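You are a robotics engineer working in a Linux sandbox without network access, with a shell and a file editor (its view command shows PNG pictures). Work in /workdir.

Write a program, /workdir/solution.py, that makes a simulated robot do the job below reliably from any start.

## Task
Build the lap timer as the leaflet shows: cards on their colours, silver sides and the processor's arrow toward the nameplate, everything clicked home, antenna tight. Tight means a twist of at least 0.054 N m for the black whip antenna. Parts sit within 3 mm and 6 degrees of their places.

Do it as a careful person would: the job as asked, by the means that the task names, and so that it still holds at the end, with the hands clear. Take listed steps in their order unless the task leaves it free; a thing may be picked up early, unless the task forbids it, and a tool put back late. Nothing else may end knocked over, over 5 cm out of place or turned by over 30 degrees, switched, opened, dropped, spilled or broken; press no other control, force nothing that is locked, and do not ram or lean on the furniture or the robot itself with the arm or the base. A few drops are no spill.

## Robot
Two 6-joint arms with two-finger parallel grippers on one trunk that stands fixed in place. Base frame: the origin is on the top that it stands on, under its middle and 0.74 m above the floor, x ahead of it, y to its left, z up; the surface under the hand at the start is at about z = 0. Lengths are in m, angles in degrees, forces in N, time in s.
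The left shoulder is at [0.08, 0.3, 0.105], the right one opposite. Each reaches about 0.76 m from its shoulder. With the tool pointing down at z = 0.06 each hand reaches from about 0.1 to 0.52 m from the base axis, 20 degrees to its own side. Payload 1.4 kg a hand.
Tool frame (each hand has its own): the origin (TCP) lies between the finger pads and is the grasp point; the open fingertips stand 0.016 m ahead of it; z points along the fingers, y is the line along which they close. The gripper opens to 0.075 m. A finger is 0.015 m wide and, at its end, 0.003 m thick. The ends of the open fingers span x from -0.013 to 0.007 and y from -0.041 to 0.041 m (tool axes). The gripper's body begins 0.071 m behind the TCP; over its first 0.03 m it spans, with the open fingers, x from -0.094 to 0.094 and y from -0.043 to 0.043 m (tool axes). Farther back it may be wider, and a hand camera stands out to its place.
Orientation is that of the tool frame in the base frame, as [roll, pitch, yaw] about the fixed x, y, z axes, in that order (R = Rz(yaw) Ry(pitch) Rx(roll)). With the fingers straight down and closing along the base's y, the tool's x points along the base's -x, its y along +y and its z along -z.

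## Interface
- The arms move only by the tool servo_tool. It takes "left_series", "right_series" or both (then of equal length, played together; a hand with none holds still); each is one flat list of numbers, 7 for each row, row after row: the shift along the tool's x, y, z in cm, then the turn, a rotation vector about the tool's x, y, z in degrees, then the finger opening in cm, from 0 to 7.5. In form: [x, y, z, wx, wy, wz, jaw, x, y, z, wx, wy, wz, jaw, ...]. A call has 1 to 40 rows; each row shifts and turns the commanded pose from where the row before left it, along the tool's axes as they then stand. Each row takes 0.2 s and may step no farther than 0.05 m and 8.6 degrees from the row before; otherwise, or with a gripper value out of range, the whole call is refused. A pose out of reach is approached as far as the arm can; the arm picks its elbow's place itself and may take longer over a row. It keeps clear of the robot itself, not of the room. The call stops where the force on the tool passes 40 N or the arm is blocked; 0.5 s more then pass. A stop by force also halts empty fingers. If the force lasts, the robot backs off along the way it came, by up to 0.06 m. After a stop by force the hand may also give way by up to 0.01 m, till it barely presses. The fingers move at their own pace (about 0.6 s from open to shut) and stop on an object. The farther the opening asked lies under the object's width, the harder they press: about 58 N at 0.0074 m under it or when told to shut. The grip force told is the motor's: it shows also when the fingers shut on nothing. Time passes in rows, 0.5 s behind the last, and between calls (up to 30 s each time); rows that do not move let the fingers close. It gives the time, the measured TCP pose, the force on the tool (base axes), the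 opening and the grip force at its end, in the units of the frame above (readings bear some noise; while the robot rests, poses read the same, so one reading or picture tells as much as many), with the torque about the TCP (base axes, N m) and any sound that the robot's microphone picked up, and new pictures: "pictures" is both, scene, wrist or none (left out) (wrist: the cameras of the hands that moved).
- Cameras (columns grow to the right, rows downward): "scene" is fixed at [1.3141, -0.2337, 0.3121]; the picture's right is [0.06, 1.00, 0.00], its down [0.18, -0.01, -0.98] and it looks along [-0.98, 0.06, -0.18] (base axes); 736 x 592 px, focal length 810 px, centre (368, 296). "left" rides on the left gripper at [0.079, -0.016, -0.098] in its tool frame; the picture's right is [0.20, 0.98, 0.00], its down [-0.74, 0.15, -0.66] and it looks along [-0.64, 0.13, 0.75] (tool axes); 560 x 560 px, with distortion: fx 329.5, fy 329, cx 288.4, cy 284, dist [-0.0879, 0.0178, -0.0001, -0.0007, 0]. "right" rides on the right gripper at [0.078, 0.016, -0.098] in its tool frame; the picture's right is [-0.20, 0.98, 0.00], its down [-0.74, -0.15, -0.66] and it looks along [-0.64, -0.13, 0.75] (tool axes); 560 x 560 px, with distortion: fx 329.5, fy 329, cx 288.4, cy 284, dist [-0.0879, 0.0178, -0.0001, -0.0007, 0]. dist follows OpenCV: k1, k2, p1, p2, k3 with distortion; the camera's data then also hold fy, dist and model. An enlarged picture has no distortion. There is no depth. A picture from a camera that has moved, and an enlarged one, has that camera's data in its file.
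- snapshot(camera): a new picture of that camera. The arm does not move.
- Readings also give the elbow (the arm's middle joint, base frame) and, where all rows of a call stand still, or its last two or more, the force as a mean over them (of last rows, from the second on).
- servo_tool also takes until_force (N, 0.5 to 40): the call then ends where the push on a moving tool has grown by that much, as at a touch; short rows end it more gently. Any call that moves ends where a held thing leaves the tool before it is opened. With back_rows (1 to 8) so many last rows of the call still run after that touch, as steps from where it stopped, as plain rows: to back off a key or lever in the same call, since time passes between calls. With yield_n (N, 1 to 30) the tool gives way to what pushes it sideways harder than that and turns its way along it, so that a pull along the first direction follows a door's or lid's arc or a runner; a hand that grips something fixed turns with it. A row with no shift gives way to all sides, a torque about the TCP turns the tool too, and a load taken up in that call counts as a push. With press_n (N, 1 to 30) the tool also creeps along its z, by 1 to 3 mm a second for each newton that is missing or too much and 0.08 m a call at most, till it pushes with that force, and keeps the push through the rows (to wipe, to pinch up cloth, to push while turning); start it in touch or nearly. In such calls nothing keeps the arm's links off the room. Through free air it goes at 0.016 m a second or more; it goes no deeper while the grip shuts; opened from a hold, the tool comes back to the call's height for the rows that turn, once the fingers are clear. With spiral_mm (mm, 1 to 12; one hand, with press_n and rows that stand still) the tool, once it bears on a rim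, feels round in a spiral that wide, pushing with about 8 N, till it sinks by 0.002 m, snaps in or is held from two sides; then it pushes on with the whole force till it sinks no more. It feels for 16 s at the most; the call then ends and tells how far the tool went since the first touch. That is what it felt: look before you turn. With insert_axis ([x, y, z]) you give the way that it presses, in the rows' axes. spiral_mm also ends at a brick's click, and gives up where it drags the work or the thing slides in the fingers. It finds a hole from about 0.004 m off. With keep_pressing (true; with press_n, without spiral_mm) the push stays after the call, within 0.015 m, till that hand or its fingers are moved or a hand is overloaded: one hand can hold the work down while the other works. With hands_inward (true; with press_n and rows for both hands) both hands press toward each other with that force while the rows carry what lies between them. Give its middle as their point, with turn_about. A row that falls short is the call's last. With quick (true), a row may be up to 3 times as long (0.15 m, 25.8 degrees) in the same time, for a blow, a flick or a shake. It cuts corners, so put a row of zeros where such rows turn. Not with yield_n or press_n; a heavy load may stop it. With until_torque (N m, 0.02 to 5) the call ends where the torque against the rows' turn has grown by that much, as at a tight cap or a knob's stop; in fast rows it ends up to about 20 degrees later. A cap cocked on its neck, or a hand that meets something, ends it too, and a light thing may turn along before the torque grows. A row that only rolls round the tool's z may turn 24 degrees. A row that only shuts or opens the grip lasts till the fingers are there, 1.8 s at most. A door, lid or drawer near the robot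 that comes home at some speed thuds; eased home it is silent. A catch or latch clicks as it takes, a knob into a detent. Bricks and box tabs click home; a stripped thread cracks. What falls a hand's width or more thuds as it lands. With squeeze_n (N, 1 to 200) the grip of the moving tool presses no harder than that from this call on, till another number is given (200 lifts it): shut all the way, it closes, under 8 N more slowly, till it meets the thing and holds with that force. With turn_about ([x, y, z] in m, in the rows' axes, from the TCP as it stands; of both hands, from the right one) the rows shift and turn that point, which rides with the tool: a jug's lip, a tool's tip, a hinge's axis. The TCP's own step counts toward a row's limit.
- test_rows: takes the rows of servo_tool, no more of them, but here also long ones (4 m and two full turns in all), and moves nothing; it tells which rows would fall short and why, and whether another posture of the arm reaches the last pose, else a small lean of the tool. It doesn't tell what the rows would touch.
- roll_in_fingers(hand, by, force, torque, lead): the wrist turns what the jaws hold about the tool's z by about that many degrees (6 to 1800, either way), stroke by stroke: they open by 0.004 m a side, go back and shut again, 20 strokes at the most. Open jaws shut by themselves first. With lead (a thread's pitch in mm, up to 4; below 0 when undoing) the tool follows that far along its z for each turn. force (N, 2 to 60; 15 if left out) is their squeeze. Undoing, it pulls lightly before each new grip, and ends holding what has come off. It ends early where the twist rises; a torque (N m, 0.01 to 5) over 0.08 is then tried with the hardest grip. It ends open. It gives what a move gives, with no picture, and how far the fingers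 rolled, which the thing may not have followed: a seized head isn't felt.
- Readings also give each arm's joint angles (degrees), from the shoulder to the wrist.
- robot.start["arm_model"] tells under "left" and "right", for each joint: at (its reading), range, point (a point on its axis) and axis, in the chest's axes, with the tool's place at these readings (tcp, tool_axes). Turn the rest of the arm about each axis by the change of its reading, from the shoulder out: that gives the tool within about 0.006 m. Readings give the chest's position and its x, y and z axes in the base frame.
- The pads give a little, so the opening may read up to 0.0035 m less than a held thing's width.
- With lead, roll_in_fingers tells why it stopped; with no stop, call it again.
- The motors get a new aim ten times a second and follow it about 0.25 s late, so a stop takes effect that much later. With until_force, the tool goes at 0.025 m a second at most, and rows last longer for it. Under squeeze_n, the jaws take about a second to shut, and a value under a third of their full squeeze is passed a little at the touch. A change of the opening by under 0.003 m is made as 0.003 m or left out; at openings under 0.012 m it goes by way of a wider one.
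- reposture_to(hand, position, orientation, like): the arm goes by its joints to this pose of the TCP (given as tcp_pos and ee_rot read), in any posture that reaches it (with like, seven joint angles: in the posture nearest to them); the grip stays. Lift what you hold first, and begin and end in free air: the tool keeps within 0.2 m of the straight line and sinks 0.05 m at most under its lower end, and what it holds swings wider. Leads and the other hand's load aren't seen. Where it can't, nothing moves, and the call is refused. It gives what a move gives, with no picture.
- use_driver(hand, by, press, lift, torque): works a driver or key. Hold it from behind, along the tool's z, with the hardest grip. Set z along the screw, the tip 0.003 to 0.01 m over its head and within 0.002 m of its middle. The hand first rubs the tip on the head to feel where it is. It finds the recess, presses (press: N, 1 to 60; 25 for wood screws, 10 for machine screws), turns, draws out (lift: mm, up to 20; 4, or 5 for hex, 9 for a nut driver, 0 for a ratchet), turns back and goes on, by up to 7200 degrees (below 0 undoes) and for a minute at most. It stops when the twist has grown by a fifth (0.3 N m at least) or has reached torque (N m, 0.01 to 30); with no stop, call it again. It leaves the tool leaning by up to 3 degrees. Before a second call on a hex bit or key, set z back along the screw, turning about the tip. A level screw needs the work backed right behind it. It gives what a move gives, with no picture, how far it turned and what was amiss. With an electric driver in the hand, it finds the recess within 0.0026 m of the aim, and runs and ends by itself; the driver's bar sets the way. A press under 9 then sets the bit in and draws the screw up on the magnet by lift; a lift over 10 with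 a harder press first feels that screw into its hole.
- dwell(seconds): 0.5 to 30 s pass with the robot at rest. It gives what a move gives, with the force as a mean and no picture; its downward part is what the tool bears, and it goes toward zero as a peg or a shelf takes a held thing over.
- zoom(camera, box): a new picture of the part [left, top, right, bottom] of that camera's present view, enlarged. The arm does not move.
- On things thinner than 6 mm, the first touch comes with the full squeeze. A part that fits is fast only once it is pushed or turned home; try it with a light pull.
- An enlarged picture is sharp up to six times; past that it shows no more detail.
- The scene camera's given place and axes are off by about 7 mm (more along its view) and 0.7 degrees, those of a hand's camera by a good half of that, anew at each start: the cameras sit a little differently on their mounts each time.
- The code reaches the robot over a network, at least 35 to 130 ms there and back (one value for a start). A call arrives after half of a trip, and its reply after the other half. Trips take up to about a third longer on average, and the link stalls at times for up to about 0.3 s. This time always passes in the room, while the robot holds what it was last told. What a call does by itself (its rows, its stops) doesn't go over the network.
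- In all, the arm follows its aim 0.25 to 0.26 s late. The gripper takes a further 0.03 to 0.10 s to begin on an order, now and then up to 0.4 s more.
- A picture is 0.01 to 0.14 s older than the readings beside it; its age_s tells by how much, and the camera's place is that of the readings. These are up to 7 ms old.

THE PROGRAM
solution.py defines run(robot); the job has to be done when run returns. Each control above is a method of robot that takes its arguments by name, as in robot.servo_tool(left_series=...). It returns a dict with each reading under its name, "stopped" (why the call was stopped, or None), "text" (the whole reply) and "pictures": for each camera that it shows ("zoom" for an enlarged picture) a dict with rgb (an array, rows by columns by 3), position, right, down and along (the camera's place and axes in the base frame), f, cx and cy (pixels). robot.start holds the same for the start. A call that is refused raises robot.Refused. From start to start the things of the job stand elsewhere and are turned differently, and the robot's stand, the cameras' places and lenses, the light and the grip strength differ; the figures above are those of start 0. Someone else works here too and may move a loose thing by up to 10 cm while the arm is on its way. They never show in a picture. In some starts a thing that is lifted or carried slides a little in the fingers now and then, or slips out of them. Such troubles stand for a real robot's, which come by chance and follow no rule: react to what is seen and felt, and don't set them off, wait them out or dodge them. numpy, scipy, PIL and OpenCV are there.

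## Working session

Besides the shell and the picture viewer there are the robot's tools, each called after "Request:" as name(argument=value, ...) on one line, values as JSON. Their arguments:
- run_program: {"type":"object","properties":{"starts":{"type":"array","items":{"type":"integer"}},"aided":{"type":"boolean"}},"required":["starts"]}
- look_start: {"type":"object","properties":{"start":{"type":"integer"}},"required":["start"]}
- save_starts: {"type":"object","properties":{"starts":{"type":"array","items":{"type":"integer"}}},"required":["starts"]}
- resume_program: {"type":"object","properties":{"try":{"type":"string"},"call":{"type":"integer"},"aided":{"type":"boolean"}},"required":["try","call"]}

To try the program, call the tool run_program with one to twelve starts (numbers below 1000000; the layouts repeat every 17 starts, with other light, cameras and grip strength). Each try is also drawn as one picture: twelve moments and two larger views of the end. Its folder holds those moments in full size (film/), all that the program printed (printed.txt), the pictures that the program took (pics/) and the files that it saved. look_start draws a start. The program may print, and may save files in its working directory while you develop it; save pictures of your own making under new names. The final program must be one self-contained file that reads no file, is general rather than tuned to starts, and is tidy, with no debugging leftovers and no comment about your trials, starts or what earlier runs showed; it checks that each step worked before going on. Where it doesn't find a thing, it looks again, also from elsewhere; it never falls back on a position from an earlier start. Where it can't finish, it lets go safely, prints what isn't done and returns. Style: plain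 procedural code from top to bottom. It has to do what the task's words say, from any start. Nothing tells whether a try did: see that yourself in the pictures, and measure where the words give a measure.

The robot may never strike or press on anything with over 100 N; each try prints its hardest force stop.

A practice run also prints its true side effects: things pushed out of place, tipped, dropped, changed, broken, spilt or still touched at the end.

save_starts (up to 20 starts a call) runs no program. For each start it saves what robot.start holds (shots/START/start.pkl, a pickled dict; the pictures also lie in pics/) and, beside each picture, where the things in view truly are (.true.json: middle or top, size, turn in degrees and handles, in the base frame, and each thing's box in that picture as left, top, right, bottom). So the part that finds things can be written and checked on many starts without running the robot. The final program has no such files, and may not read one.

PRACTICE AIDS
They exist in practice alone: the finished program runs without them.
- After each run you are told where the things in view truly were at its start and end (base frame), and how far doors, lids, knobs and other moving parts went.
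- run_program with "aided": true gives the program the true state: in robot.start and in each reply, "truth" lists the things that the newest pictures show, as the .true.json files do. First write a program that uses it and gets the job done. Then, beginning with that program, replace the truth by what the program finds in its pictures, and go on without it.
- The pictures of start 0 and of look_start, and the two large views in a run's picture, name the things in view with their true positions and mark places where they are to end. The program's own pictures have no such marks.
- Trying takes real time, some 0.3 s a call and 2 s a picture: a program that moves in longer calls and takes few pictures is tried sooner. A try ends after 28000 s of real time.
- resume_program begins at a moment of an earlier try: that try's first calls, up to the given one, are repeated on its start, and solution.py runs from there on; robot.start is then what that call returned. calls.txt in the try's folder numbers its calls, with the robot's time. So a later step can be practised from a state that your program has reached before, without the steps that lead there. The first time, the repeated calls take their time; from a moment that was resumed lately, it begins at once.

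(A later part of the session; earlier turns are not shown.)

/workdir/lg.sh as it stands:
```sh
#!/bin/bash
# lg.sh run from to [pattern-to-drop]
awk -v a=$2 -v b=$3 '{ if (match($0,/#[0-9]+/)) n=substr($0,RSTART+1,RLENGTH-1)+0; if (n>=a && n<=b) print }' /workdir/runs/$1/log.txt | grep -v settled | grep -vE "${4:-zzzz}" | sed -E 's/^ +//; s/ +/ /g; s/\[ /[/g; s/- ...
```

Request:
run_program(starts=[51,52,53,54,55,56,57,58,59,62,63,67], aided=true)

```text
start 51: the program ran to its end; ended at 632 s after 520 calls; force stops 0; side effects: none; picture: runs/032_start51/film.png
truly, at the start (base frame, m): timer base middle [0.485, -0.108, 0.015], turned 91.0 degrees; red receiver card middle [0.234, -0.11, 0.025], turned -2.0 degrees; blue receiver card middle [0.334, -0.113, 0.025], turned -2.0 degrees; green receiver card middle [0.284, -0.111, 0.025], turned -2.0 degrees; yellow receiver card middle [0.184, -0.108, 0.025], turned -2.0 degrees; purple processor board middle [0.33, -0.183, 0.01], turned -152.0 degrees; clear cover middle [0.678, -0.165, 0.035], turned 176.0 degrees; orange log stick middle [0.269, -0.028, 0.03], turned 6.0 degrees; black whip antenna middle [0.207, -0.035, 0.059], turned 96.0 degrees; leaflet middle [0.461, 0.162, 0.133], turned 6.0 degrees; receiver stand middle [0.259, -0.11, 0.007], turned -2.0 degrees; small parts stand middle [0.274, -0.027, 0.009], turned 6.0 degrees
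truly, at the end (base frame, m): timer base middle [0.326, -0.297, 0.015], turned 25.0 degrees; red receiver card middle [0.255, -0.31, 0.042], turned 25.0 degrees; blue receiver card middle [0.296, -0.29, 0.042], turned 25.0 degrees; green receiver card middle [0.271, -0.344, 0.042], turned 25.0 degrees; yellow receiver card middle [0.312, -0.324, 0.042], turned 25.0 degrees; purple processor board middle [0.349, -0.286, 0.034], turned 25.0 degrees; clear cover middle [0.305, -0.307, 0.051], turned -155.0 degrees; orange log stick middle [0.41, -0.286, 0.04], turned 26.0 degrees; black whip antenna middle [0.388, -0.241, 0.072], turned 119.0 degrees; leaflet middle [0.461, 0.162, 0.133], turned 6.0 degrees; receiver stand middle [0.258, -0.113, 0.007], turned -2.0 degrees; small parts stand middle [0.274, -0.028, 0.009], turned 6.0 degrees
[126] The red card is home.
[165] The blue card is home.
[204] The yellow card is home.
[242] The green card is home.
[285] The processor is home.
[346] The cover is home.
[385] The log stick is home.
[517] The antenna is home.
[520] The lap timer is built.
calls 520 cpu 74

start 52: the program ran to its end; ended at 826 s after 629 calls; force stops 0; side effects: none; picture: runs/032_start52/film.png
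truly, at the start (base frame, m): timer base middle [0.567, -0.139, 0.015], turned 69.0 degrees; red receiver card middle [0.216, -0.172, 0.025], turned 11.0 degrees; blue receiver card middle [0.314, -0.154, 0.025], turned 11.0 degrees; green receiver card middle [0.265, -0.163, 0.025], turned 11.0 degrees; yellow receiver card middle [0.167, -0.181, 0.025], turned 11.0 degrees; purple processor board middle [0.355, -0.043, 0.014], turned -40.0 degrees; clear cover middle [0.808, -0.15, 0.035], turned -23.0 degrees; orange log stick middle [0.26, 0.0, 0.03], turned -1.0 degrees; black whip antenna middle [0.197, 0.001, 0.059], turned 89.0 degrees; leaflet middle [0.51, 0.166, 0.133], turned 1.0 degrees; receiver stand middle [0.24, -0.167, 0.007], turned 11.0 degrees; small parts stand middle [0.265, 0.0, 0.009], turned -1.0 degrees
truly, at the end (base frame, m): timer base middle [0.383, -0.297, 0.015], turned 70.0 degrees; red receiver card middle [0.341, -0.356, 0.042], turned 70.0 degrees; blue receiver card middle [0.357, -0.313, 0.042], turned 70.0 degrees; green receiver card middle [0.377, -0.369, 0.042], turned 70.0 degrees; yellow receiver card middle [0.393, -0.326, 0.042], turned 70.0 degrees; purple processor board middle [0.392, -0.272, 0.034], turned 70.0 degrees; clear cover middle [0.375, -0.318, 0.051], turned 70.0 degrees; orange log stick middle [0.435, -0.23, 0.04], turned 70.0 degrees; black whip antenna middle [0.388, -0.213, 0.072], turned 160.0 degrees; leaflet middle [0.51, 0.166, 0.133], turned 1.0 degrees; receiver stand middle [0.239, -0.168, 0.007], turned 11.0 degrees; small parts stand middle [0.265, 0.0, 0.009], turned -1.0 degrees
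[119] The red card is home.
[161] The blue card is home.
[204] The yellow card is home.
[242] The green card is home.
[285] processor: the processor has not clicked
[319] The processor is home.
[329] cover: the cover is out of reach
[332] cover: the cover is out of reach
[335] cover: the cover is out of reach
[338] cover: the cover is out of reach
[420] cover: the cover has not clicked
[475] The cover is home.
[517] The log stick is home.
[626] The antenna is home.
[629] The lap timer is built.
calls 629 cpu 87

start 53: the program ran to its end; ended at 816 s after 619 calls; force stops 1, the hardest at 40 N; side effects: none; picture: runs/032_start53/film.png
truly, at the start (base frame, m): timer base middle [0.556, -0.188, 0.015], turned -95.0 degrees; red receiver card middle [0.22, -0.141, 0.025], turned -38.0 degrees; blue receiver card middle [0.298, -0.203, 0.025], turned -38.0 degrees; green receiver card middle [0.259, -0.172, 0.025], turned -38.0 degrees; yellow receiver card middle [0.18, -0.11, 0.025], turned -38.0 degrees; purple processor board middle [0.131, 0.009, 0.01], turned -78.0 degrees; clear cover middle [0.771, 0.002, 0.035], turned -179.0 degrees; orange log stick middle [0.309, 0.014, 0.03], turned -4.0 degrees; black whip antenna middle [0.246, 0.019, 0.059], turned 87.0 degrees; leaflet middle [0.407, 0.19, 0.133], turned 12.0 degrees; receiver stand middle [0.239, -0.156, 0.007], turned -38.0 degrees; small parts stand middle [0.314, 0.014, 0.009], turned -4.0 degrees
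truly, at the end (base frame, m): timer base middle [0.387, -0.257, 0.015], turned -101.0 degrees; red receiver card middle [0.419, -0.191, 0.043], turned -101.0 degrees; blue receiver card middle [0.41, -0.237, 0.042], turned -102.0 degrees; green receiver card middle [0.382, -0.184, 0.042], turned -101.0 degrees; yellow receiver card middle [0.373, -0.229, 0.042], turned -102.0 degrees; purple processor board middle [0.382, -0.282, 0.034], turned -102.0 degrees; clear cover middle [0.392, -0.234, 0.051], turned -101.0 degrees; orange log stick middle [0.346, -0.331, 0.04], turned -101.0 degrees; black whip antenna middle [0.395, -0.341, 0.072], turned -8.0 degrees; leaflet middle [0.407, 0.19, 0.133], turned 12.0 degrees; receiver stand middle [0.238, -0.158, 0.007], turned -38.0 degrees; small parts stand middle [0.314, 0.014, 0.009], turned -4.0 degrees
[73] red card: the fingers have lost their hold
[81] red card: the base is not where it was
[156] The red card is home.
[199] The blue card is home.
[243] The yellow card is home.
[284] The green card is home.
[329] The processor is home.
[443] The cover is home.
[498] The log stick is home.
[616] The antenna is home.
[619] The lap timer is built.
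calls 619 cpu 101

start 54: the program ran to its end; ended at 645 s after 487 calls; force stops 0; side effects: none; picture: runs/032_start54/film.png
truly, at the start (base frame, m): timer base middle [0.277, -0.2, 0.015], turned -179.0 degrees; red receiver card middle [0.149, 0.066, 0.025], turned -65.0 degrees; blue receiver card middle [0.192, -0.025, 0.025], turned -65.0 degrees; green receiver card middle [0.17, 0.02, 0.025], turned -65.0 degrees; yellow receiver card middle [0.128, 0.111, 0.025], turned -65.0 degrees; purple processor board middle [0.396, -0.082, 0.01], turned -161.0 degrees; clear cover middle [0.196, -0.448, 0.035], turned -84.0 degrees; orange log stick middle [0.319, 0.134, 0.03], turned -86.0 degrees; black whip antenna middle [0.314, 0.197, 0.059], turned 4.0 degrees; small parts stand middle [0.319, 0.129, 0.009], turned -86.0 degrees; leaflet middle [0.552, -0.126, 0.133], turned -85.0 degrees; receiver stand middle [0.16, 0.043, 0.007], turned -65.0 degrees; wire reel middle [0.63, -0.62, 0.013], turned -10.0 degrees
truly, at the end (base frame, m): timer base middle [0.298, -0.203, 0.015], turned 147.0 degrees; red receiver card middle [0.347, -0.257, 0.042], turned 147.0 degrees; blue receiver card middle [0.308, -0.232, 0.042], turned 148.0 degrees; green receiver card middle [0.367, -0.224, 0.042], turned 147.0 degrees; yellow receiver card middle [0.329, -0.2, 0.042], turned 147.0 degrees; purple processor board middle [0.276, -0.188, 0.034], turned 147.0 degrees; clear cover middle [0.317, -0.215, 0.051], turned -33.0 degrees; orange log stick middle [0.244, -0.137, 0.04], turned 148.0 degrees; black whip antenna middle [0.217, -0.179, 0.072], turned -87.0 degrees; small parts stand middle [0.318, 0.129, 0.009], turned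 -86.0 degrees; receiver stand middle [0.157, 0.042, 0.007], turned -64.0 degrees; leaflet middle [0.552, -0.126, 0.133], turned -85.0 degrees
[107] The red card is home.
[147] The blue card is home.
[193] The yellow card is home.
[242] The green card is home.
[283] The processor is home.
[289] cover: the cover is not where it was
[336] The cover is home.
[375] The log stick is home.
[484] The antenna is home.
[487] The lap timer is built.
calls 487 cpu 108

start 55: the program ran to its end; ended at 734 s after 560 calls; force stops 0; side effects: none; picture: runs/032_start55/film.png
truly, at the start (base frame, m): timer base middle [0.552, -0.232, 0.015], turned -110.0 degrees; red receiver card middle [0.275, -0.204, 0.025], turned 2.0 degrees; blue receiver card middle [0.375, -0.201, 0.025], turned 2.0 degrees; green receiver card middle [0.325, -0.202, 0.025], turned 2.0 degrees; yellow receiver card middle [0.225, -0.205, 0.025], turned 2.0 degrees; purple processor board middle [0.506, -0.057, 0.01], turned 84.0 degrees; clear cover middle [0.774, -0.128, 0.035], turned -49.0 degrees; orange log stick middle [0.33, -0.011, 0.03], turned -12.0 degrees; black whip antenna middle [0.268, 0.003, 0.059], turned 78.0 degrees; receiver stand middle [0.3, -0.203, 0.007], turned 2.0 degrees; hex driver middle [0.126, 0.48, 0.009], turned -179.0 degrees; hex driver middle [0.126, 0.52, 0.009], turned 180.0 degrees; hex driver middle [0.126, 0.56, 0.009], turned 180.0 degrees; leaflet middle [0.53, 0.229, 0.133], turned -2.0 degrees; small parts stand middle [0.334, -0.012, 0.009], turned -12.0 degrees
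truly, at the end (base frame, m): timer base middle [0.371, -0.334, 0.015], turned -169.0 degrees; red receiver card middle [0.444, -0.34, 0.042], turned -169.0 degrees; blue receiver card middle [0.398, -0.348, 0.043], turned -169.0 degrees; green receiver card middle [0.437, -0.303, 0.042], turned -169.0 degrees; yellow receiver card middle [0.391, -0.311, 0.043], turned -169.0 degrees; purple processor board middle [0.346, -0.339, 0.034], turned -169.0 degrees; clear cover middle [0.394, -0.33, 0.051], turned -169.0 degrees; orange log stick middle [0.287, -0.324, 0.04], turned -169.0 degrees; black whip antenna middle [0.296, -0.373, 0.072], turned -82.0 degrees; hex driver middle [0.126, 0.48, 0.009], turned -179.0 degrees; hex driver middle [0.126, 0.52, 0.009], turned 180.0 degrees; hex driver middle [0.126, 0.56, 0.009], turned 180.0 degrees; receiver stand middle [0.298, -0.203, 0.007], turned 2.0 degrees; leaflet middle [0.53, 0.229, 0.133], turned -2.0 degrees; small parts stand middle [0.334, -0.012, 0.009], turned -12.0 degrees
truly, parts that move: electric screwdriver chuck turns from 0 (shut) to 360 (open) degrees: -0 at the start, -0 to -0 on the way, -0 at the end
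[119] The red card is home.
[166] The blue card is home.
[210] The yellow card is home.
[255] The green card is home.
[320] The processor is home.
[405] The cover is home.
[443] The log stick is home.
[557] The antenna is home.
[560] The lap timer is built.
calls 560 cpu 90

start 56: the program ran to its end; ended at 664 s after 536 calls; force stops 0; side effects: none; picture: runs/032_start56/film.png
truly, at the start (base frame, m): timer base middle [0.475, -0.076, 0.015], turned 76.0 degrees; red receiver card middle [0.221, -0.184, 0.025], turned 13.0 degrees; blue receiver card middle [0.319, -0.161, 0.025], turned 13.0 degrees; green receiver card middle [0.27, -0.172, 0.025], turned 13.0 degrees; yellow receiver card middle [0.173, -0.196, 0.025], turned 13.0 degrees; purple processor board middle [0.292, 0.028, 0.013], turned 138.0 degrees; clear cover middle [0.74, -0.047, 0.035], turned -135.0 degrees; orange log stick middle [0.21, 0.002, 0.03], turned -19.0 degrees; black whip antenna middle [0.151, 0.022, 0.059], turned 71.0 degrees; receiver stand middle [0.246, -0.178, 0.007], turned 13.0 degrees; leaflet middle [0.618, 0.217, 0.133], turned -12.0 degrees; small parts stand middle [0.215, 0.001, 0.009], turned -19.0 degrees
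truly, at the end (base frame, m): timer base middle [0.332, -0.356, 0.015], turned -5.0 degrees; red receiver card middle [0.264, -0.331, 0.042], turned -5.0 degrees; blue receiver card middle [0.31, -0.335, 0.042], turned -5.0 degrees; green receiver card middle [0.261, -0.369, 0.042], turned -5.0 degrees; yellow receiver card middle [0.307, -0.373, 0.042], turned -5.0 degrees; purple processor board middle [0.358, -0.358, 0.034], turned -5.0 degrees; clear cover middle [0.309, -0.354, 0.051], turned 175.0 degrees; orange log stick middle [0.41, -0.389, 0.04], turned -5.0 degrees; black whip antenna middle [0.415, -0.339, 0.072], turned 89.0 degrees; receiver stand middle [0.243, -0.179, 0.007], turned 13.0 degrees; leaflet middle [0.618, 0.217, 0.133], turned -12.0 degrees; small parts stand middle [0.215, 0.0, 0.009], turned -19.0 degrees
truly, parts that move: electric screwdriver chuck turns from 0 (shut) to 360 (open) degrees: -0 at the start, -0 to -0 on the way, -0 at the end
[125] The red card is home.
[168] The blue card is home.
[209] The yellow card is home.
[249] The green card is home.
[293] The processor is home.
[373] The cover is home.
[414] The log stick is home.
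[533] The antenna is home.
[536] The lap timer is built.
calls 536 cpu 75

start 57: the program ran to its end; ended at 705 s after 552 calls; force stops 0; side effects: none; picture: runs/032_start57/film.png
truly, at the start (base frame, m): timer base middle [0.451, -0.111, 0.015], turned -47.0 degrees; red receiver card middle [0.183, -0.078, 0.025], turned -18.0 degrees; blue receiver card middle [0.278, -0.109, 0.025], turned -18.0 degrees; green receiver card middle [0.23, -0.093, 0.025], turned -18.0 degrees; yellow receiver card middle [0.135, -0.062, 0.025], turned -18.0 degrees; purple processor board middle [0.218, 0.195, 0.01], turned 99.0 degrees; clear cover middle [0.759, 0.055, 0.035], turned 175.0 degrees; orange log stick middle [0.188, 0.028, 0.03], turned -6.0 degrees; black whip antenna middle [0.126, 0.035, 0.059], turned 84.0 degrees; leaflet middle [0.545, 0.274, 0.133], turned 10.0 degrees; receiver stand middle [0.206, -0.086, 0.007], turned -18.0 degrees; small parts stand middle [0.193, 0.028, 0.009], turned -6.0 degrees
truly, at the end (base frame, m): timer base middle [0.369, -0.249, 0.015], turned -93.0 degrees; blue receiver card middle [0.389, -0.226, 0.042], turned -93.0 degrees; yellow receiver card middle [0.351, -0.224, 0.042], turned -94.0 degrees; purple processor board middle [0.367, -0.275, 0.034], turned -93.0 degrees; clear cover middle [0.37, -0.226, 0.051], turned -93.0 degrees; orange log stick middle [0.339, -0.329, 0.04], turned -92.0 degrees; black whip antenna middle [0.389, -0.331, 0.072], turned -3.0 degrees; leaflet middle [0.545, 0.274, 0.133], turned 10.0 degrees; receiver stand middle [0.206, -0.087, 0.007], turned -18.0 degrees; small parts stand middle [0.193, 0.027, 0.009], turned -5.0 degrees
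truly, parts that move: electric screwdriver chuck turns from 0 (shut) to 360 (open) degrees: -0 at the start, -0 to -0 on the way, -0 at the end
[118] The red card is home.
[156] The blue card is home.
[199] The yellow card is home.
[241] The green card is home.
[284] The processor is home.
[294] cover: the cover is out of reach
[297] cover: the cover is out of reach
[300] cover: the cover is out of reach
[303] cover: the cover is out of reach
[395] The cover is home.
[436] The log stick is home.
[549] The antenna is home.
[552] The lap timer is built.
calls 552 cpu 80

start 58: the program ran to its end; ended at 718 s after 557 calls; force stops 0; side effects: none; picture: runs/032_start58/film.png
truly, at the start (base frame, m): timer base middle [0.745, -0.085, 0.015], turned 45.0 degrees; red receiver card middle [0.271, -0.148, 0.025], turned -14.0 degrees; blue receiver card middle [0.368, -0.172, 0.025], turned -14.0 degrees; green receiver card middle [0.319, -0.16, 0.025], turned -14.0 degrees; yellow receiver card middle [0.222, -0.136, 0.025], turned -14.0 degrees; purple processor board middle [0.114, 0.076, 0.01], turned 76.0 degrees; clear cover middle [0.496, -0.211, 0.035], turned -129.0 degrees; orange log stick middle [0.295, -0.025, 0.03], turned 12.0 degrees; black whip antenna middle [0.233, -0.039, 0.059], turned 102.0 degrees; leaflet middle [0.507, 0.192, 0.133], turned 9.0 degrees; receiver stand middle [0.295, -0.154, 0.007], turned -14.0 degrees; small parts stand middle [0.3, -0.024, 0.009], turned 12.0 degrees
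truly, at the end (base frame, m): timer base middle [0.33, -0.275, 0.015], turned 17.0 degrees; red receiver card middle [0.257, -0.277, 0.042], turned 16.0 degrees; blue receiver card middle [0.302, -0.264, 0.042], turned 16.0 degrees; green receiver card middle [0.269, -0.313, 0.042], turned 16.0 degrees; yellow receiver card middle [0.313, -0.3, 0.042], turned 17.0 degrees; purple processor board middle [0.355, -0.268, 0.034], turned 17.0 degrees; clear cover middle [0.308, -0.282, 0.051], turned -163.0 degrees; orange log stick middle [0.416, -0.277, 0.04], turned 17.0 degrees; black whip antenna middle [0.401, -0.229, 0.072], turned 111.0 degrees; leaflet middle [0.517, 0.196, 0.133], turned 8.0 degrees; receiver stand middle [0.294, -0.154, 0.007], turned -14.0 degrees; small parts stand middle [0.3, -0.024, 0.009], turned 12.0 degrees
[54] red card: the cover is not where it was
[190] The red card is home.
[229] The blue card is home.
[271] The yellow card is home.
[310] The green card is home.
[351] The processor is home.
[396] The cover is home.
[434] The log stick is home.
[554] The antenna is home.
[557] The lap timer is built.
calls 557 cpu 73

start 59: the program ran to its end; ended at 709 s after 535 calls; force stops 0; side effects: none; picture: runs/032_start59/film.png
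truly, at the start (base frame, m): timer base middle [0.494, 0.046, 0.015], turned -5.0 degrees; red receiver card middle [0.256, -0.198, 0.025], turned 27.0 degrees; blue receiver card middle [0.345, -0.152, 0.025], turned 27.0 degrees; green receiver card middle [0.301, -0.175, 0.025], turned 27.0 degrees; yellow receiver card middle [0.212, -0.222, 0.025], turned 27.0 degrees; purple processor board middle [0.442, -0.124, 0.01], turned 20.0 degrees; clear cover middle [0.534, -0.133, 0.035], turned 83.0 degrees; orange log stick middle [0.252, -0.022, 0.03], turned 4.0 degrees; black whip antenna middle [0.19, -0.026, 0.059], turned 94.0 degrees; receiver stand middle [0.278, -0.187, 0.007], turned 27.0 degrees; hex driver middle [0.126, 0.48, 0.009], turned -179.0 degrees; hex driver middle [0.126, 0.52, 0.009], turned 180.0 degrees; leaflet middle [0.576, 0.24, 0.133], turned 1.0 degrees; small parts stand middle [0.257, -0.021, 0.009], turned 4.0 degrees
truly, at the end (base frame, m): timer base middle [0.333, -0.3, 0.015], turned 39.0 degrees; red receiver card middle [0.267, -0.328, 0.042], turned 38.0 degrees; blue receiver card middle [0.303, -0.3, 0.042], turned 39.0 degrees; green receiver card middle [0.291, -0.358, 0.042], turned 39.0 degrees; yellow receiver card middle [0.327, -0.329, 0.042], turned 38.0 degrees; purple processor board middle [0.354, -0.284, 0.034], turned 39.0 degrees; clear cover middle [0.315, -0.314, 0.051], turned 38.0 degrees; orange log stick middle [0.413, -0.27, 0.04], turned 39.0 degrees; black whip antenna middle [0.382, -0.231, 0.072], turned 132.0 degrees; hex driver middle [0.126, 0.48, 0.009], turned -179.0 degrees; hex driver middle [0.126, 0.52, 0.009], turned 180.0 degrees; receiver stand middle [0.277, -0.187, 0.007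], turned 28.0 degrees; leaflet middle [0.576, 0.24, 0.133], turned 1.0 degrees; small parts stand middle [0.257, -0.022, 0.009], turned 4.0 degrees
truly, parts that move: electric screwdriver chuck turns from 0 (shut) to 360 (open) degrees: -0 at the start, -0 to -0 on the way, -0 at the end
[184] The red card is home.
[224] The blue card is home.
[266] The yellow card is home.
[304] The green card is home.
[343] The processor is home.
[382] The cover is home.
[422] The log stick is home.
[532] The antenna is home.
[535] The lap timer is built.
calls 535 cpu 76

start 62: the program ran to its end; ended at 373 s after 331 calls; force stops 0; side effects: none; picture: runs/032_start62/film.png
truly, at the start (base frame, m): timer base middle [0.288, -0.185, 0.015], turned -114.0 degrees; red receiver card middle [0.103, 0.069, 0.025], turned -82.0 degrees; blue receiver card middle [0.116, -0.03, 0.025], turned -82.0 degrees; green receiver card middle [0.109, 0.02, 0.025], turned -82.0 degrees; yellow receiver card middle [0.096, 0.119, 0.025], turned -82.0 degrees; purple processor board middle [0.291, -0.017, 0.01], turned -161.0 degrees; clear cover middle [0.181, -0.527, 0.035], turned -53.0 degrees; orange log stick middle [0.35, 0.126, 0.03], turned -84.0 degrees; black whip antenna middle [0.343, 0.189, 0.059], turned 6.0 degrees; leaflet middle [0.546, -0.197, 0.133], turned -83.0 degrees; small parts stand middle [0.35, 0.121, 0.009], turned -84.0 degrees; receiver stand middle [0.106, 0.045, 0.007], turned -82.0 degrees; wire reel middle [0.63, -0.62, 0.013], turned -10.0 degrees
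truly, at the end (base frame, m): timer base middle [0.289, -0.185, 0.015], turned -114.0 degrees; red receiver card middle [0.335, -0.13, 0.042], turned -114.0 degrees; blue receiver card middle [0.316, -0.171, 0.042], turned -114.0 degrees; green receiver card middle [0.301, -0.113, 0.042], turned -114.0 degrees; yellow receiver card middle [0.282, -0.155, 0.042], turned -114.0 degrees; purple processor board middle [0.278, -0.209, 0.034], turned -115.0 degrees; clear cover middle [0.298, -0.164, 0.051], turned 65.0 degrees; orange log stick middle [0.35, 0.126, 0.03], turned -84.0 degrees; black whip antenna middle [0.343, 0.189, 0.059], turned 6.0 degrees; small parts stand middle [0.35, 0.121, 0.009], turned -84.0 degrees; leaflet middle [0.546, -0.197, 0.133], turned -83.0 degrees; receiver stand middle [0.105, 0.044, 0.007], turned -81.0 degrees
[92] The red card is home.
[129] The blue card is home.
[176] The yellow card is home.
[217] The green card is home.
[257] The processor is home.
[301] The cover is home.
[313] log stick: something keeps the fingers from the log stick
[316] log stick: no place for the base within reach
[319] log stick: no place for the base within reach
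[322] log stick: no place for the base within reach
[326] log stick: no place for the base within reach
[326] log stick: no place for the base within reach
[326] log stick: no place for the base within reach
[326] log stick: no place for the base within reach
[329] log stick: no place for the base within reach
[329] log stick: no place for the base within reach
[329] log stick: no place for the base within reach
[329] log stick: no place for the base within reach
[331] Not done: log stick, antenna
calls 331 cpu 70

start 63: the program ran to its end; ended at 717 s after 551 calls; force stops 1, the hardest at 40 N; side effects: none; picture: runs/032_start63/film.png
truly, at the start (base frame, m): timer base middle [0.539, -0.025, 0.015], turned 88.0 degrees; red receiver card middle [0.171, -0.101, 0.025], turned -9.0 degrees; blue receiver card middle [0.269, -0.117, 0.025], turned -9.0 degrees; green receiver card middle [0.22, -0.109, 0.025], turned -9.0 degrees; yellow receiver card middle [0.121, -0.093, 0.025], turned -9.0 degrees; purple processor board middle [0.378, 0.079, 0.01], turned 75.0 degrees; clear cover middle [0.759, -0.098, 0.035], turned 63.0 degrees; orange log stick middle [0.195, 0.123, 0.03], turned 1.0 degrees; black whip antenna middle [0.132, 0.122, 0.059], turned 91.0 degrees; leaflet middle [0.558, 0.278, 0.133], turned 7.0 degrees; small parts stand middle [0.2, 0.123, 0.009], turned 1.0 degrees; receiver stand middle [0.195, -0.105, 0.007], turned -9.0 degrees
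truly, at the end (base frame, m): timer base middle [0.397, -0.25, 0.015], turned 88.0 degrees; red receiver card middle [0.376, -0.319, 0.042], turned 88.0 degrees; blue receiver card middle [0.378, -0.274, 0.042], turned 88.0 degrees; green receiver card middle [0.414, -0.32, 0.042], turned 88.0 degrees; yellow receiver card middle [0.416, -0.275, 0.042], turned 88.0 degrees; purple processor board middle [0.398, -0.224, 0.034], turned 88.0 degrees; clear cover middle [0.397, -0.273, 0.051], turned 88.0 degrees; orange log stick middle [0.426, -0.17, 0.04], turned 89.0 degrees; black whip antenna middle [0.376, -0.169, 0.072], turned 180.0 degrees; leaflet middle [0.558, 0.278, 0.133], turned 7.0 degrees; small parts stand middle [0.2, 0.123, 0.009], turned 1.0 degrees; receiver stand middle [0.195, -0.106, 0.007], turned -9.0 degrees
truly, parts that move: electric screwdriver chuck turns from 0 (shut) to 360 (open) degrees: -0 at the start, -0 to -0 on the way, -0 at the end
[121] The red card is home.
[163] The blue card is home.
[204] The yellow card is home.
[246] The green card is home.
[285] The processor is home.
[375] The cover is home.
[414] The log stick is home.
[548] The antenna is home.
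[551] The lap timer is built.
calls 551 cpu 78

start 67: the program ran to its end; ended at 714 s after 561 calls; force stops 0; side effects: none; picture: runs/032_start67/film.png
truly, at the start (base frame, m): timer base middle [0.518, -0.217, 0.015], turned 7.0 degrees; red receiver card middle [0.225, -0.151, 0.025], turned -2.0 degrees; blue receiver card middle [0.325, -0.155, 0.025], turned -2.0 degrees; green receiver card middle [0.275, -0.153, 0.025], turned -2.0 degrees; yellow receiver card middle [0.175, -0.149, 0.025], turned -2.0 degrees; purple processor board middle [0.346, -0.041, 0.016], turned -170.0 degrees; clear cover middle [0.763, -0.069, 0.035], turned -104.0 degrees; orange log stick middle [0.243, -0.006, 0.03], turned 0.0 degrees; black whip antenna middle [0.18, -0.006, 0.059], turned 90.0 degrees; leaflet middle [0.547, 0.2, 0.133], turned 16.0 degrees; receiver stand middle [0.25, -0.152, 0.007], turned -2.0 degrees; small parts stand middle [0.248, -0.006, 0.009], turned 0.0 degrees
truly, at the end (base frame, m): timer base middle [0.357, -0.312, 0.015], turned 38.0 degrees; red receiver card middle [0.29, -0.34, 0.042], turned 38.0 degrees; blue receiver card middle [0.327, -0.312, 0.042], turned 37.0 degrees; green receiver card middle [0.314, -0.37, 0.042], turned 38.0 degrees; yellow receiver card middle [0.35, -0.342, 0.042], turned 38.0 degrees; purple processor board middle [0.378, -0.296, 0.034], turned 38.0 degrees; clear cover middle [0.339, -0.326, 0.051], turned -142.0 degrees; orange log stick middle [0.437, -0.283, 0.04], turned 38.0 degrees; black whip antenna middle [0.406, -0.244, 0.072], turned 127.0 degrees; leaflet middle [0.547, 0.2, 0.133], turned 16.0 degrees; receiver stand middle [0.249, -0.153, 0.007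], turned -2.0 degrees; small parts stand middle [0.248, -0.007, 0.009], turned 0.0 degrees
[113] The red card is home.
[151] The blue card is home.
[190] The yellow card is home.
[230] The green card is home.
[277] The processor is home.
[385] The cover is home.
[428] The log stick is home.
[558] The antenna is home.
[561] The lap timer is built.
calls 561 cpu 75
```

```bash
cd /workdir; ./lg.sh 032_start62 301 316; echo; ./lg.sh 032_start53 58 84 | cut -c1-170; grep -h "force on\|stopped\|40 N" runs/032_start63/log.txt runs/032_start53/log.txt | cut -c1-250
```

```text
#301 look cover d2 dr0.15 q 0.84 OK [-0.7 0.1 0.2 0.1 -0.2 0 ] | inbase est [-23.2 -0.1 50.8] true [-22.8 -0.3 51 ] yaw -0.0/179.0 tilt 0.2/0
PRINT The cover is home.
>move_part ('log stick', True) @301
>plan_move log stick 
grasp [3.8 0 48.2] lean 22 z[-3.8 0 -9.2] w9 -> base (81,-26,18 h0 s0)
>grip log stick 
>travel (341,109,97 h-83 s158) 
#302 t320 2r [-2 1.5 -26.2 3.3 -5 -0.5] j25 -> (294,-170,143 h-113 s167) g24.6 F[-3.4 -1.8 -4.4] Mz0.01 sl19 
#303 t322 10r [-262.7 -4.4 128.9 -12.7 -10.4 -29 ] j25 -> (346,110,99 h-83 s157) g24.6 F[2 2.5 2 ] Mz0.02 sl15 
#304 t323 2r [-0.7 -0.7 1.9 -0.7 0.2 0 ] j25 -> (348,112,99 h-83 s157) g24.6 F[-8.1 -9.1 -4.3] Mz-0.07 sl13 
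#305 look parts stand d5 dr1.00 q 0.75 0.75 OK [0.9 5.4 0.7 0.1 -0.2 -0.9] | err [-9.1 4.4 0 ] yaw 0.9 tilt 0.0/0
#306 look log stick d2 dr0.15 q 0.80 OK [0.9 0 -0.3 0 0.3 1.4] | err [-9.7 4.1 -0.7] yaw 2.3 tilt 0.3/0
#307 t325 3r [4.4 -5.5 22.8 0.1 0.1 -0.6] j25 -> (352,118,80 h-82 s157) g24.6 F[0 0.4 1.1] Mz0.02 sl15 
#308 look log stick d1 dr0.24 q 0.82 OK [0.5 -0.1 0.5 0 0 0 ] | err [-9.7 4 -0.6] yaw 2.4 tilt 0.4/0
>close_in log stick 
#309 t327 5r [2.3 0.2 24.5 0.1 0.2 -0.1] j25 -> (352,127,55 h-82 s157) g24.6 F[2.1 1.5 1.3] Mz0.00 sl18 
#310 look log stick d1 dr0.26 q 0.68 0.68 OK [0.3 -1.2 0.6 0.1 0 -0.2] | err [-9.8 4 -0.4] yaw 2.2 tilt 0.4/0
#311 t328 2r [0.2 3 -2.4 0.2 -0.1 0.4] j25 -> (348,124,48 h-82 s158) g24.6 F[9.2 10.1 1.3] Mz0.06 sl21 
#312 look log stick d1 dr0.21 q 0.56 0.56 0.58 0.23 0.11 0.68 0.32 OK [-1.9 0.7 -4 -2.6 -17.8 -3.8] | err [-9.6 11.9 -2.5] yaw -1.4 tilt 17.6/0
#313 t330 7r [-18.1 -3.7 2 -0.2 17.2 4.7] j25 -> (348,129,55 h-84 s163) g24.6 F[-0.8 -0.3 0.4] Mz0.01 sl-9 
PRINT log stick: something keeps the fingers from the log stick
>back_off 
>let_go 
#314 t330 1r [0 0 0 0 0 0] j25 -> (348,129,55 h-84 s163) g24.6 F[-0.2 -2.2 0.1] Mz0.05 sl-9 
#315 t332 4r [-0.2 0.1 -18.1 0.9 -1.1 -0.3] j25 -> (348,124,68 h-83 s162) g24.6 F[-4.9 -5.4 -0.8] Mz-0.03 sl-2 
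#316 t333 3r [-3.9 0.3 -23.5 0.9 -1.1 -0.3] j25 -> (348,120,94 h-83 s160) g24.6 F[1.8 2.9 0.1] Mz0.00 sl-2 
>bring_base @316
>plan_slide 
PRINT log stick: no place for the base within reach
>back_off 
>let_go 

#58 t56 2r [0.5 1.1 2.2 0.1 0.3 -0.2] j46 -> (526,-157,86 h178 s164) g45.9 F[-1.3 -1.1 -0.5] Mz-0.02 sl15 
#59 look base d5 dr1.00 q 0.76 OK [3.1 -0.5 -0.2 -0.3 0.4 -0.1] | err [0.7 10.7 -0.1] yaw 2.1 tilt 0.0/0
#60 t58 3r [0.6 -2.5 22.7 -0.3 0.3 0.1] j46 -> (531,-157,65 h178 s164) g45.9 F[0.5 1.1 0.3] Mz-0.04 sl20 
#61 look base d1 dr0.24 q 0.71 0.71 OK [1.4 0.5 0.4 0 0 -0.1] | err [0.8 10.2 -0.1] yaw 2.1 tilt 0.0/0
>close_in base 
#62 t60 4r [0.2 -4.4 23 -0.3 0.5 0.1] j46 -> (537,-162,42 h178 s165) g45.9 F[-0.1 0.7 0.9] Mz-0.03 sl23 
#63 look base d1 dr0.26 q 0.71 0.71 OK [0.2 -0.3 0 0 0 0 ] | err [0.7 10.1 -0.1] yaw 2.1 tilt 0.0/0
#64 t61 1r [0 0 0 0 0 0] j0 -> (537,-163,42 h178 s165) g29.5 F[-4.7 -1.9 0.8] Mz-0.04 sl23 
#65 t63 6r [5.6 -3.9 -0.9 -3.8 -0.1 -14.5] j0 -> (534,-166,41 h-170 s164) g29.6 F[2.9 0.8 2.1] Mz-0.38 sl26 
#66 t65 7r [8.3 -6.4 -1.6 -3.9 0.4 -17.2] j0 -> (530,-173,41 h-152 s164) g29.8 F[1.3 2 1.8] Mz-0.45 sl27 
#67 t67 6r [8.3 -6 -1.3 -3.7 0.4 -14.7] j0 -> (528,-181,41 h-136 s164) g30.2 F[-4.3 0.8 0.4] Mz-0.39 sl27 
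#68 t69 6r [8.7 -5.8 -0.9 -3.8 0.4 -13.8] j0 -> (526,-190,41 h-122 s165) g30.4 F[10.4 4 4.2] Mz-0.22 sl23 
#69 t70 4r [10.9 16.3 -1.6 0.3 -0.1 0.6] j0 -> (520,-191,42 h-121 s163) g30.5 F[6 2.5 0.8] Mz-0.15 sl30 
#70 t72 6r [17.3 28.5 -3.7 -1.6 2.1 1.3] j0 -> (500,-193,41 h-121 s163) g30.4 F[5 0.3 0.2] Mz-0.08 sl34 
#71 t74 6r [15.4 28.9 -3.5 -2.3 1.5 1.2] j0 -> (473,-194,42 h-122 s164) g30.4 F[7.1 0.4 0.9] Mz-0.08 sl35 
#72 t76 6r [6.2 1.5 0.7 -5.3 0.1 -14.2] j0 -> (460,-200,41 h-108 s167) g30.2 F[-0.4 0 0 ] Mz-0.15 sl29 
#73 t78 6r [2.9 -14.9 1.6 -2.8 -1.8 -15.4] j0 -> (466,-217,40 h-92 s166) g0.0 F[0.1 -0.4 -0.5] Mz-0.03 sl24 stopped in row 6 (right hand): the held thing left the tool; t
PRINT red card: the fingers have lost their hold
>back_off 
>let_go 
#74 t79 1r [0 0 0 0 0 0] j14 -> (461,-216,40 h-93 s166) g14.0 F[-1.9 -0.5 -1.2] Mz0.01 sl23 
#75 t80 4r [-0.1 -0.1 -18 0 0 0 ] j14 -> (461,-220,54 h-93 s166) g14.0 F[0.2 -0.5 -0.8] Mz-0.03 sl19 
#76 t81 3r [-2.8 0.4 -23.7 0 0 0 ] j14 -> (461,-222,77 h-93 s166) g14.0 F[-0.1 0.4 -1.5] Mz-0.03 sl14 
>bring_base @76
>plan_slide 
slide 12 (487,-188,0 h-3 s0) (387,-248,0 h-93 s0)
>slide_base 
>grip base 
>travel (464,-167,85 h177 s178) 
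#77 t84 2r [-10 -0.2 -39.5 5.6 -1.6 -1.4] j26 -> (462,-222,118 h-91 s164) g26.0 F[-5.2 -0.7 -3.2] Mz0.02 sl14 
#78 t88 16r [-26 37.6 36.5 7.9 10 90.5] j26 -> (466,-177,91 h178 s177) g26.0 F[-8.7 -2.5 -4.8] Mz0.05 sl6 
#79 t89 2r [0.6 0.6 4.8 0.5 0.7 0 ] j26 -> (466,-176,87 h178 s178) g26.0 F[9.1 1.7 2.5] Mz-0.04 sl5 
#80 look base d5 dr1.00 q 0.04 0.05 0.05 0.05 0.05 0.04 0.05 FAIL [0 0 0 0 0 0] | err [1.5 8.4 -0.1] yaw 38.1 tilt 0.0/0
#81 look base d15 dr1.00 q 0.06 0.06 0.06 0.06 0.08 0.06 0.06 FAIL [0 0 0 0 0 0] | err [1.5 8.4 -0.1] yaw 38.1 tilt 0.0/0
PRINT red card: the base is not where it was
>back_off 
>let_go 
#82 t91 1r [0 0 0 0 0 0] j26 -> (466,-176,86 h178 s178) g26.0 F[0 0 0.4] Mz0.00 sl5 
#83 t93 4r [-0.4 0.2 -17.9 -1.1 -2.8 0 ] j26 -> (466,-176,99 h178 s176) g26.0 F[2 0.2 -0.8] Mz-0.02 sl6 
#84 t94 3r [-1.2 0.5 -23.9 -1.1 -2.8 0 ] j26 -> (464,-176,124 h177 s173) g26.0 F[2.5 0.4 1.1] Mz-0.01 sl6 
>search @84
>travel (355,-248,270 h-170 s147) 
      #115 t123 8r [0 0 0 0 0 0] j0 {'press_n': 16, 'insert_axis': [0.136, 0.006, 0.991]} -> (376,-320,64 h-90 s173) g6.9 F[-0.7  1.  -0.8] Mz-0.01 sl23 snap stopped in row 4 (right hand): the force on the tool passed its limit at 40 N (the readings 
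  #534 t694 24r [  7.2  -0.1   0.9  -0.6   0.1 192. ] j0 {'until_torque': 0.15} -> (377,-173,87 h178 s177) g8.3 F[-3.   0.  -0.6] Mz-0.05 sl11  stopped in row 18 (right hand): the torque grew by the amount asked; the commanded pose is now the measure
  #544 t706 24r [  7.4  -0.2   0.6  -0.6   0.  192. ] j0 {'until_torque': 0.15} -> (379,-173,88 h-73 s177) g8.3 F[2.2 1.  0.9] Mz-0.06 sl15  stopped in row 3 (right hand): the torque grew by the amount asked; the commanded pose is now the measured on
    #73 t78 6r [  2.9 -14.9   1.6  -2.8  -1.8 -15.4] j0  -> (466,-217,40 h-92 s166) g0.0 F[ 0.1 -0.4 -0.5] Mz-0.03 sl24  stopped in row 6 (right hand): the held thing left the tool; the commanded pose is now the measured one
      #237 t272 8r [0 0 0 0 0 0] j0 {'press_n': 22, 'insert_axis': [0.137, 0.006, 0.99]} -> (373,-228,65 h-98 s170) g7.0 F[ 0.2 -0.1 -0.4] Mz-0.01 sl30 snap stopped in row 3 (right hand): the force on the tool passed its limit at 40 N (the readings a
  #606 t798 24r [  5.   -0.5  -2.4   0.1  -0.3 192. ] j0 {'until_torque': 0.15} -> (394,-342,86 h159 s179) g8.3 F[-0.2 -0.3 -0.3] Mz-0.06 sl16  stopped in row 15 (right hand): the torque grew by the amount asked; the commanded pose is now the measure
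  #612 t806 24r [  5.2  -0.6  -2.4   0.1  -0.3 192. ] j0 {'until_torque': 0.15} -> (398,-338,86 h-93 s178) g8.3 F[1.6 0.8 1.2] Mz-0.05 sl19  stopped in row 3 (right hand): the torque grew by the amount asked; the commanded pose is now the measured on
```

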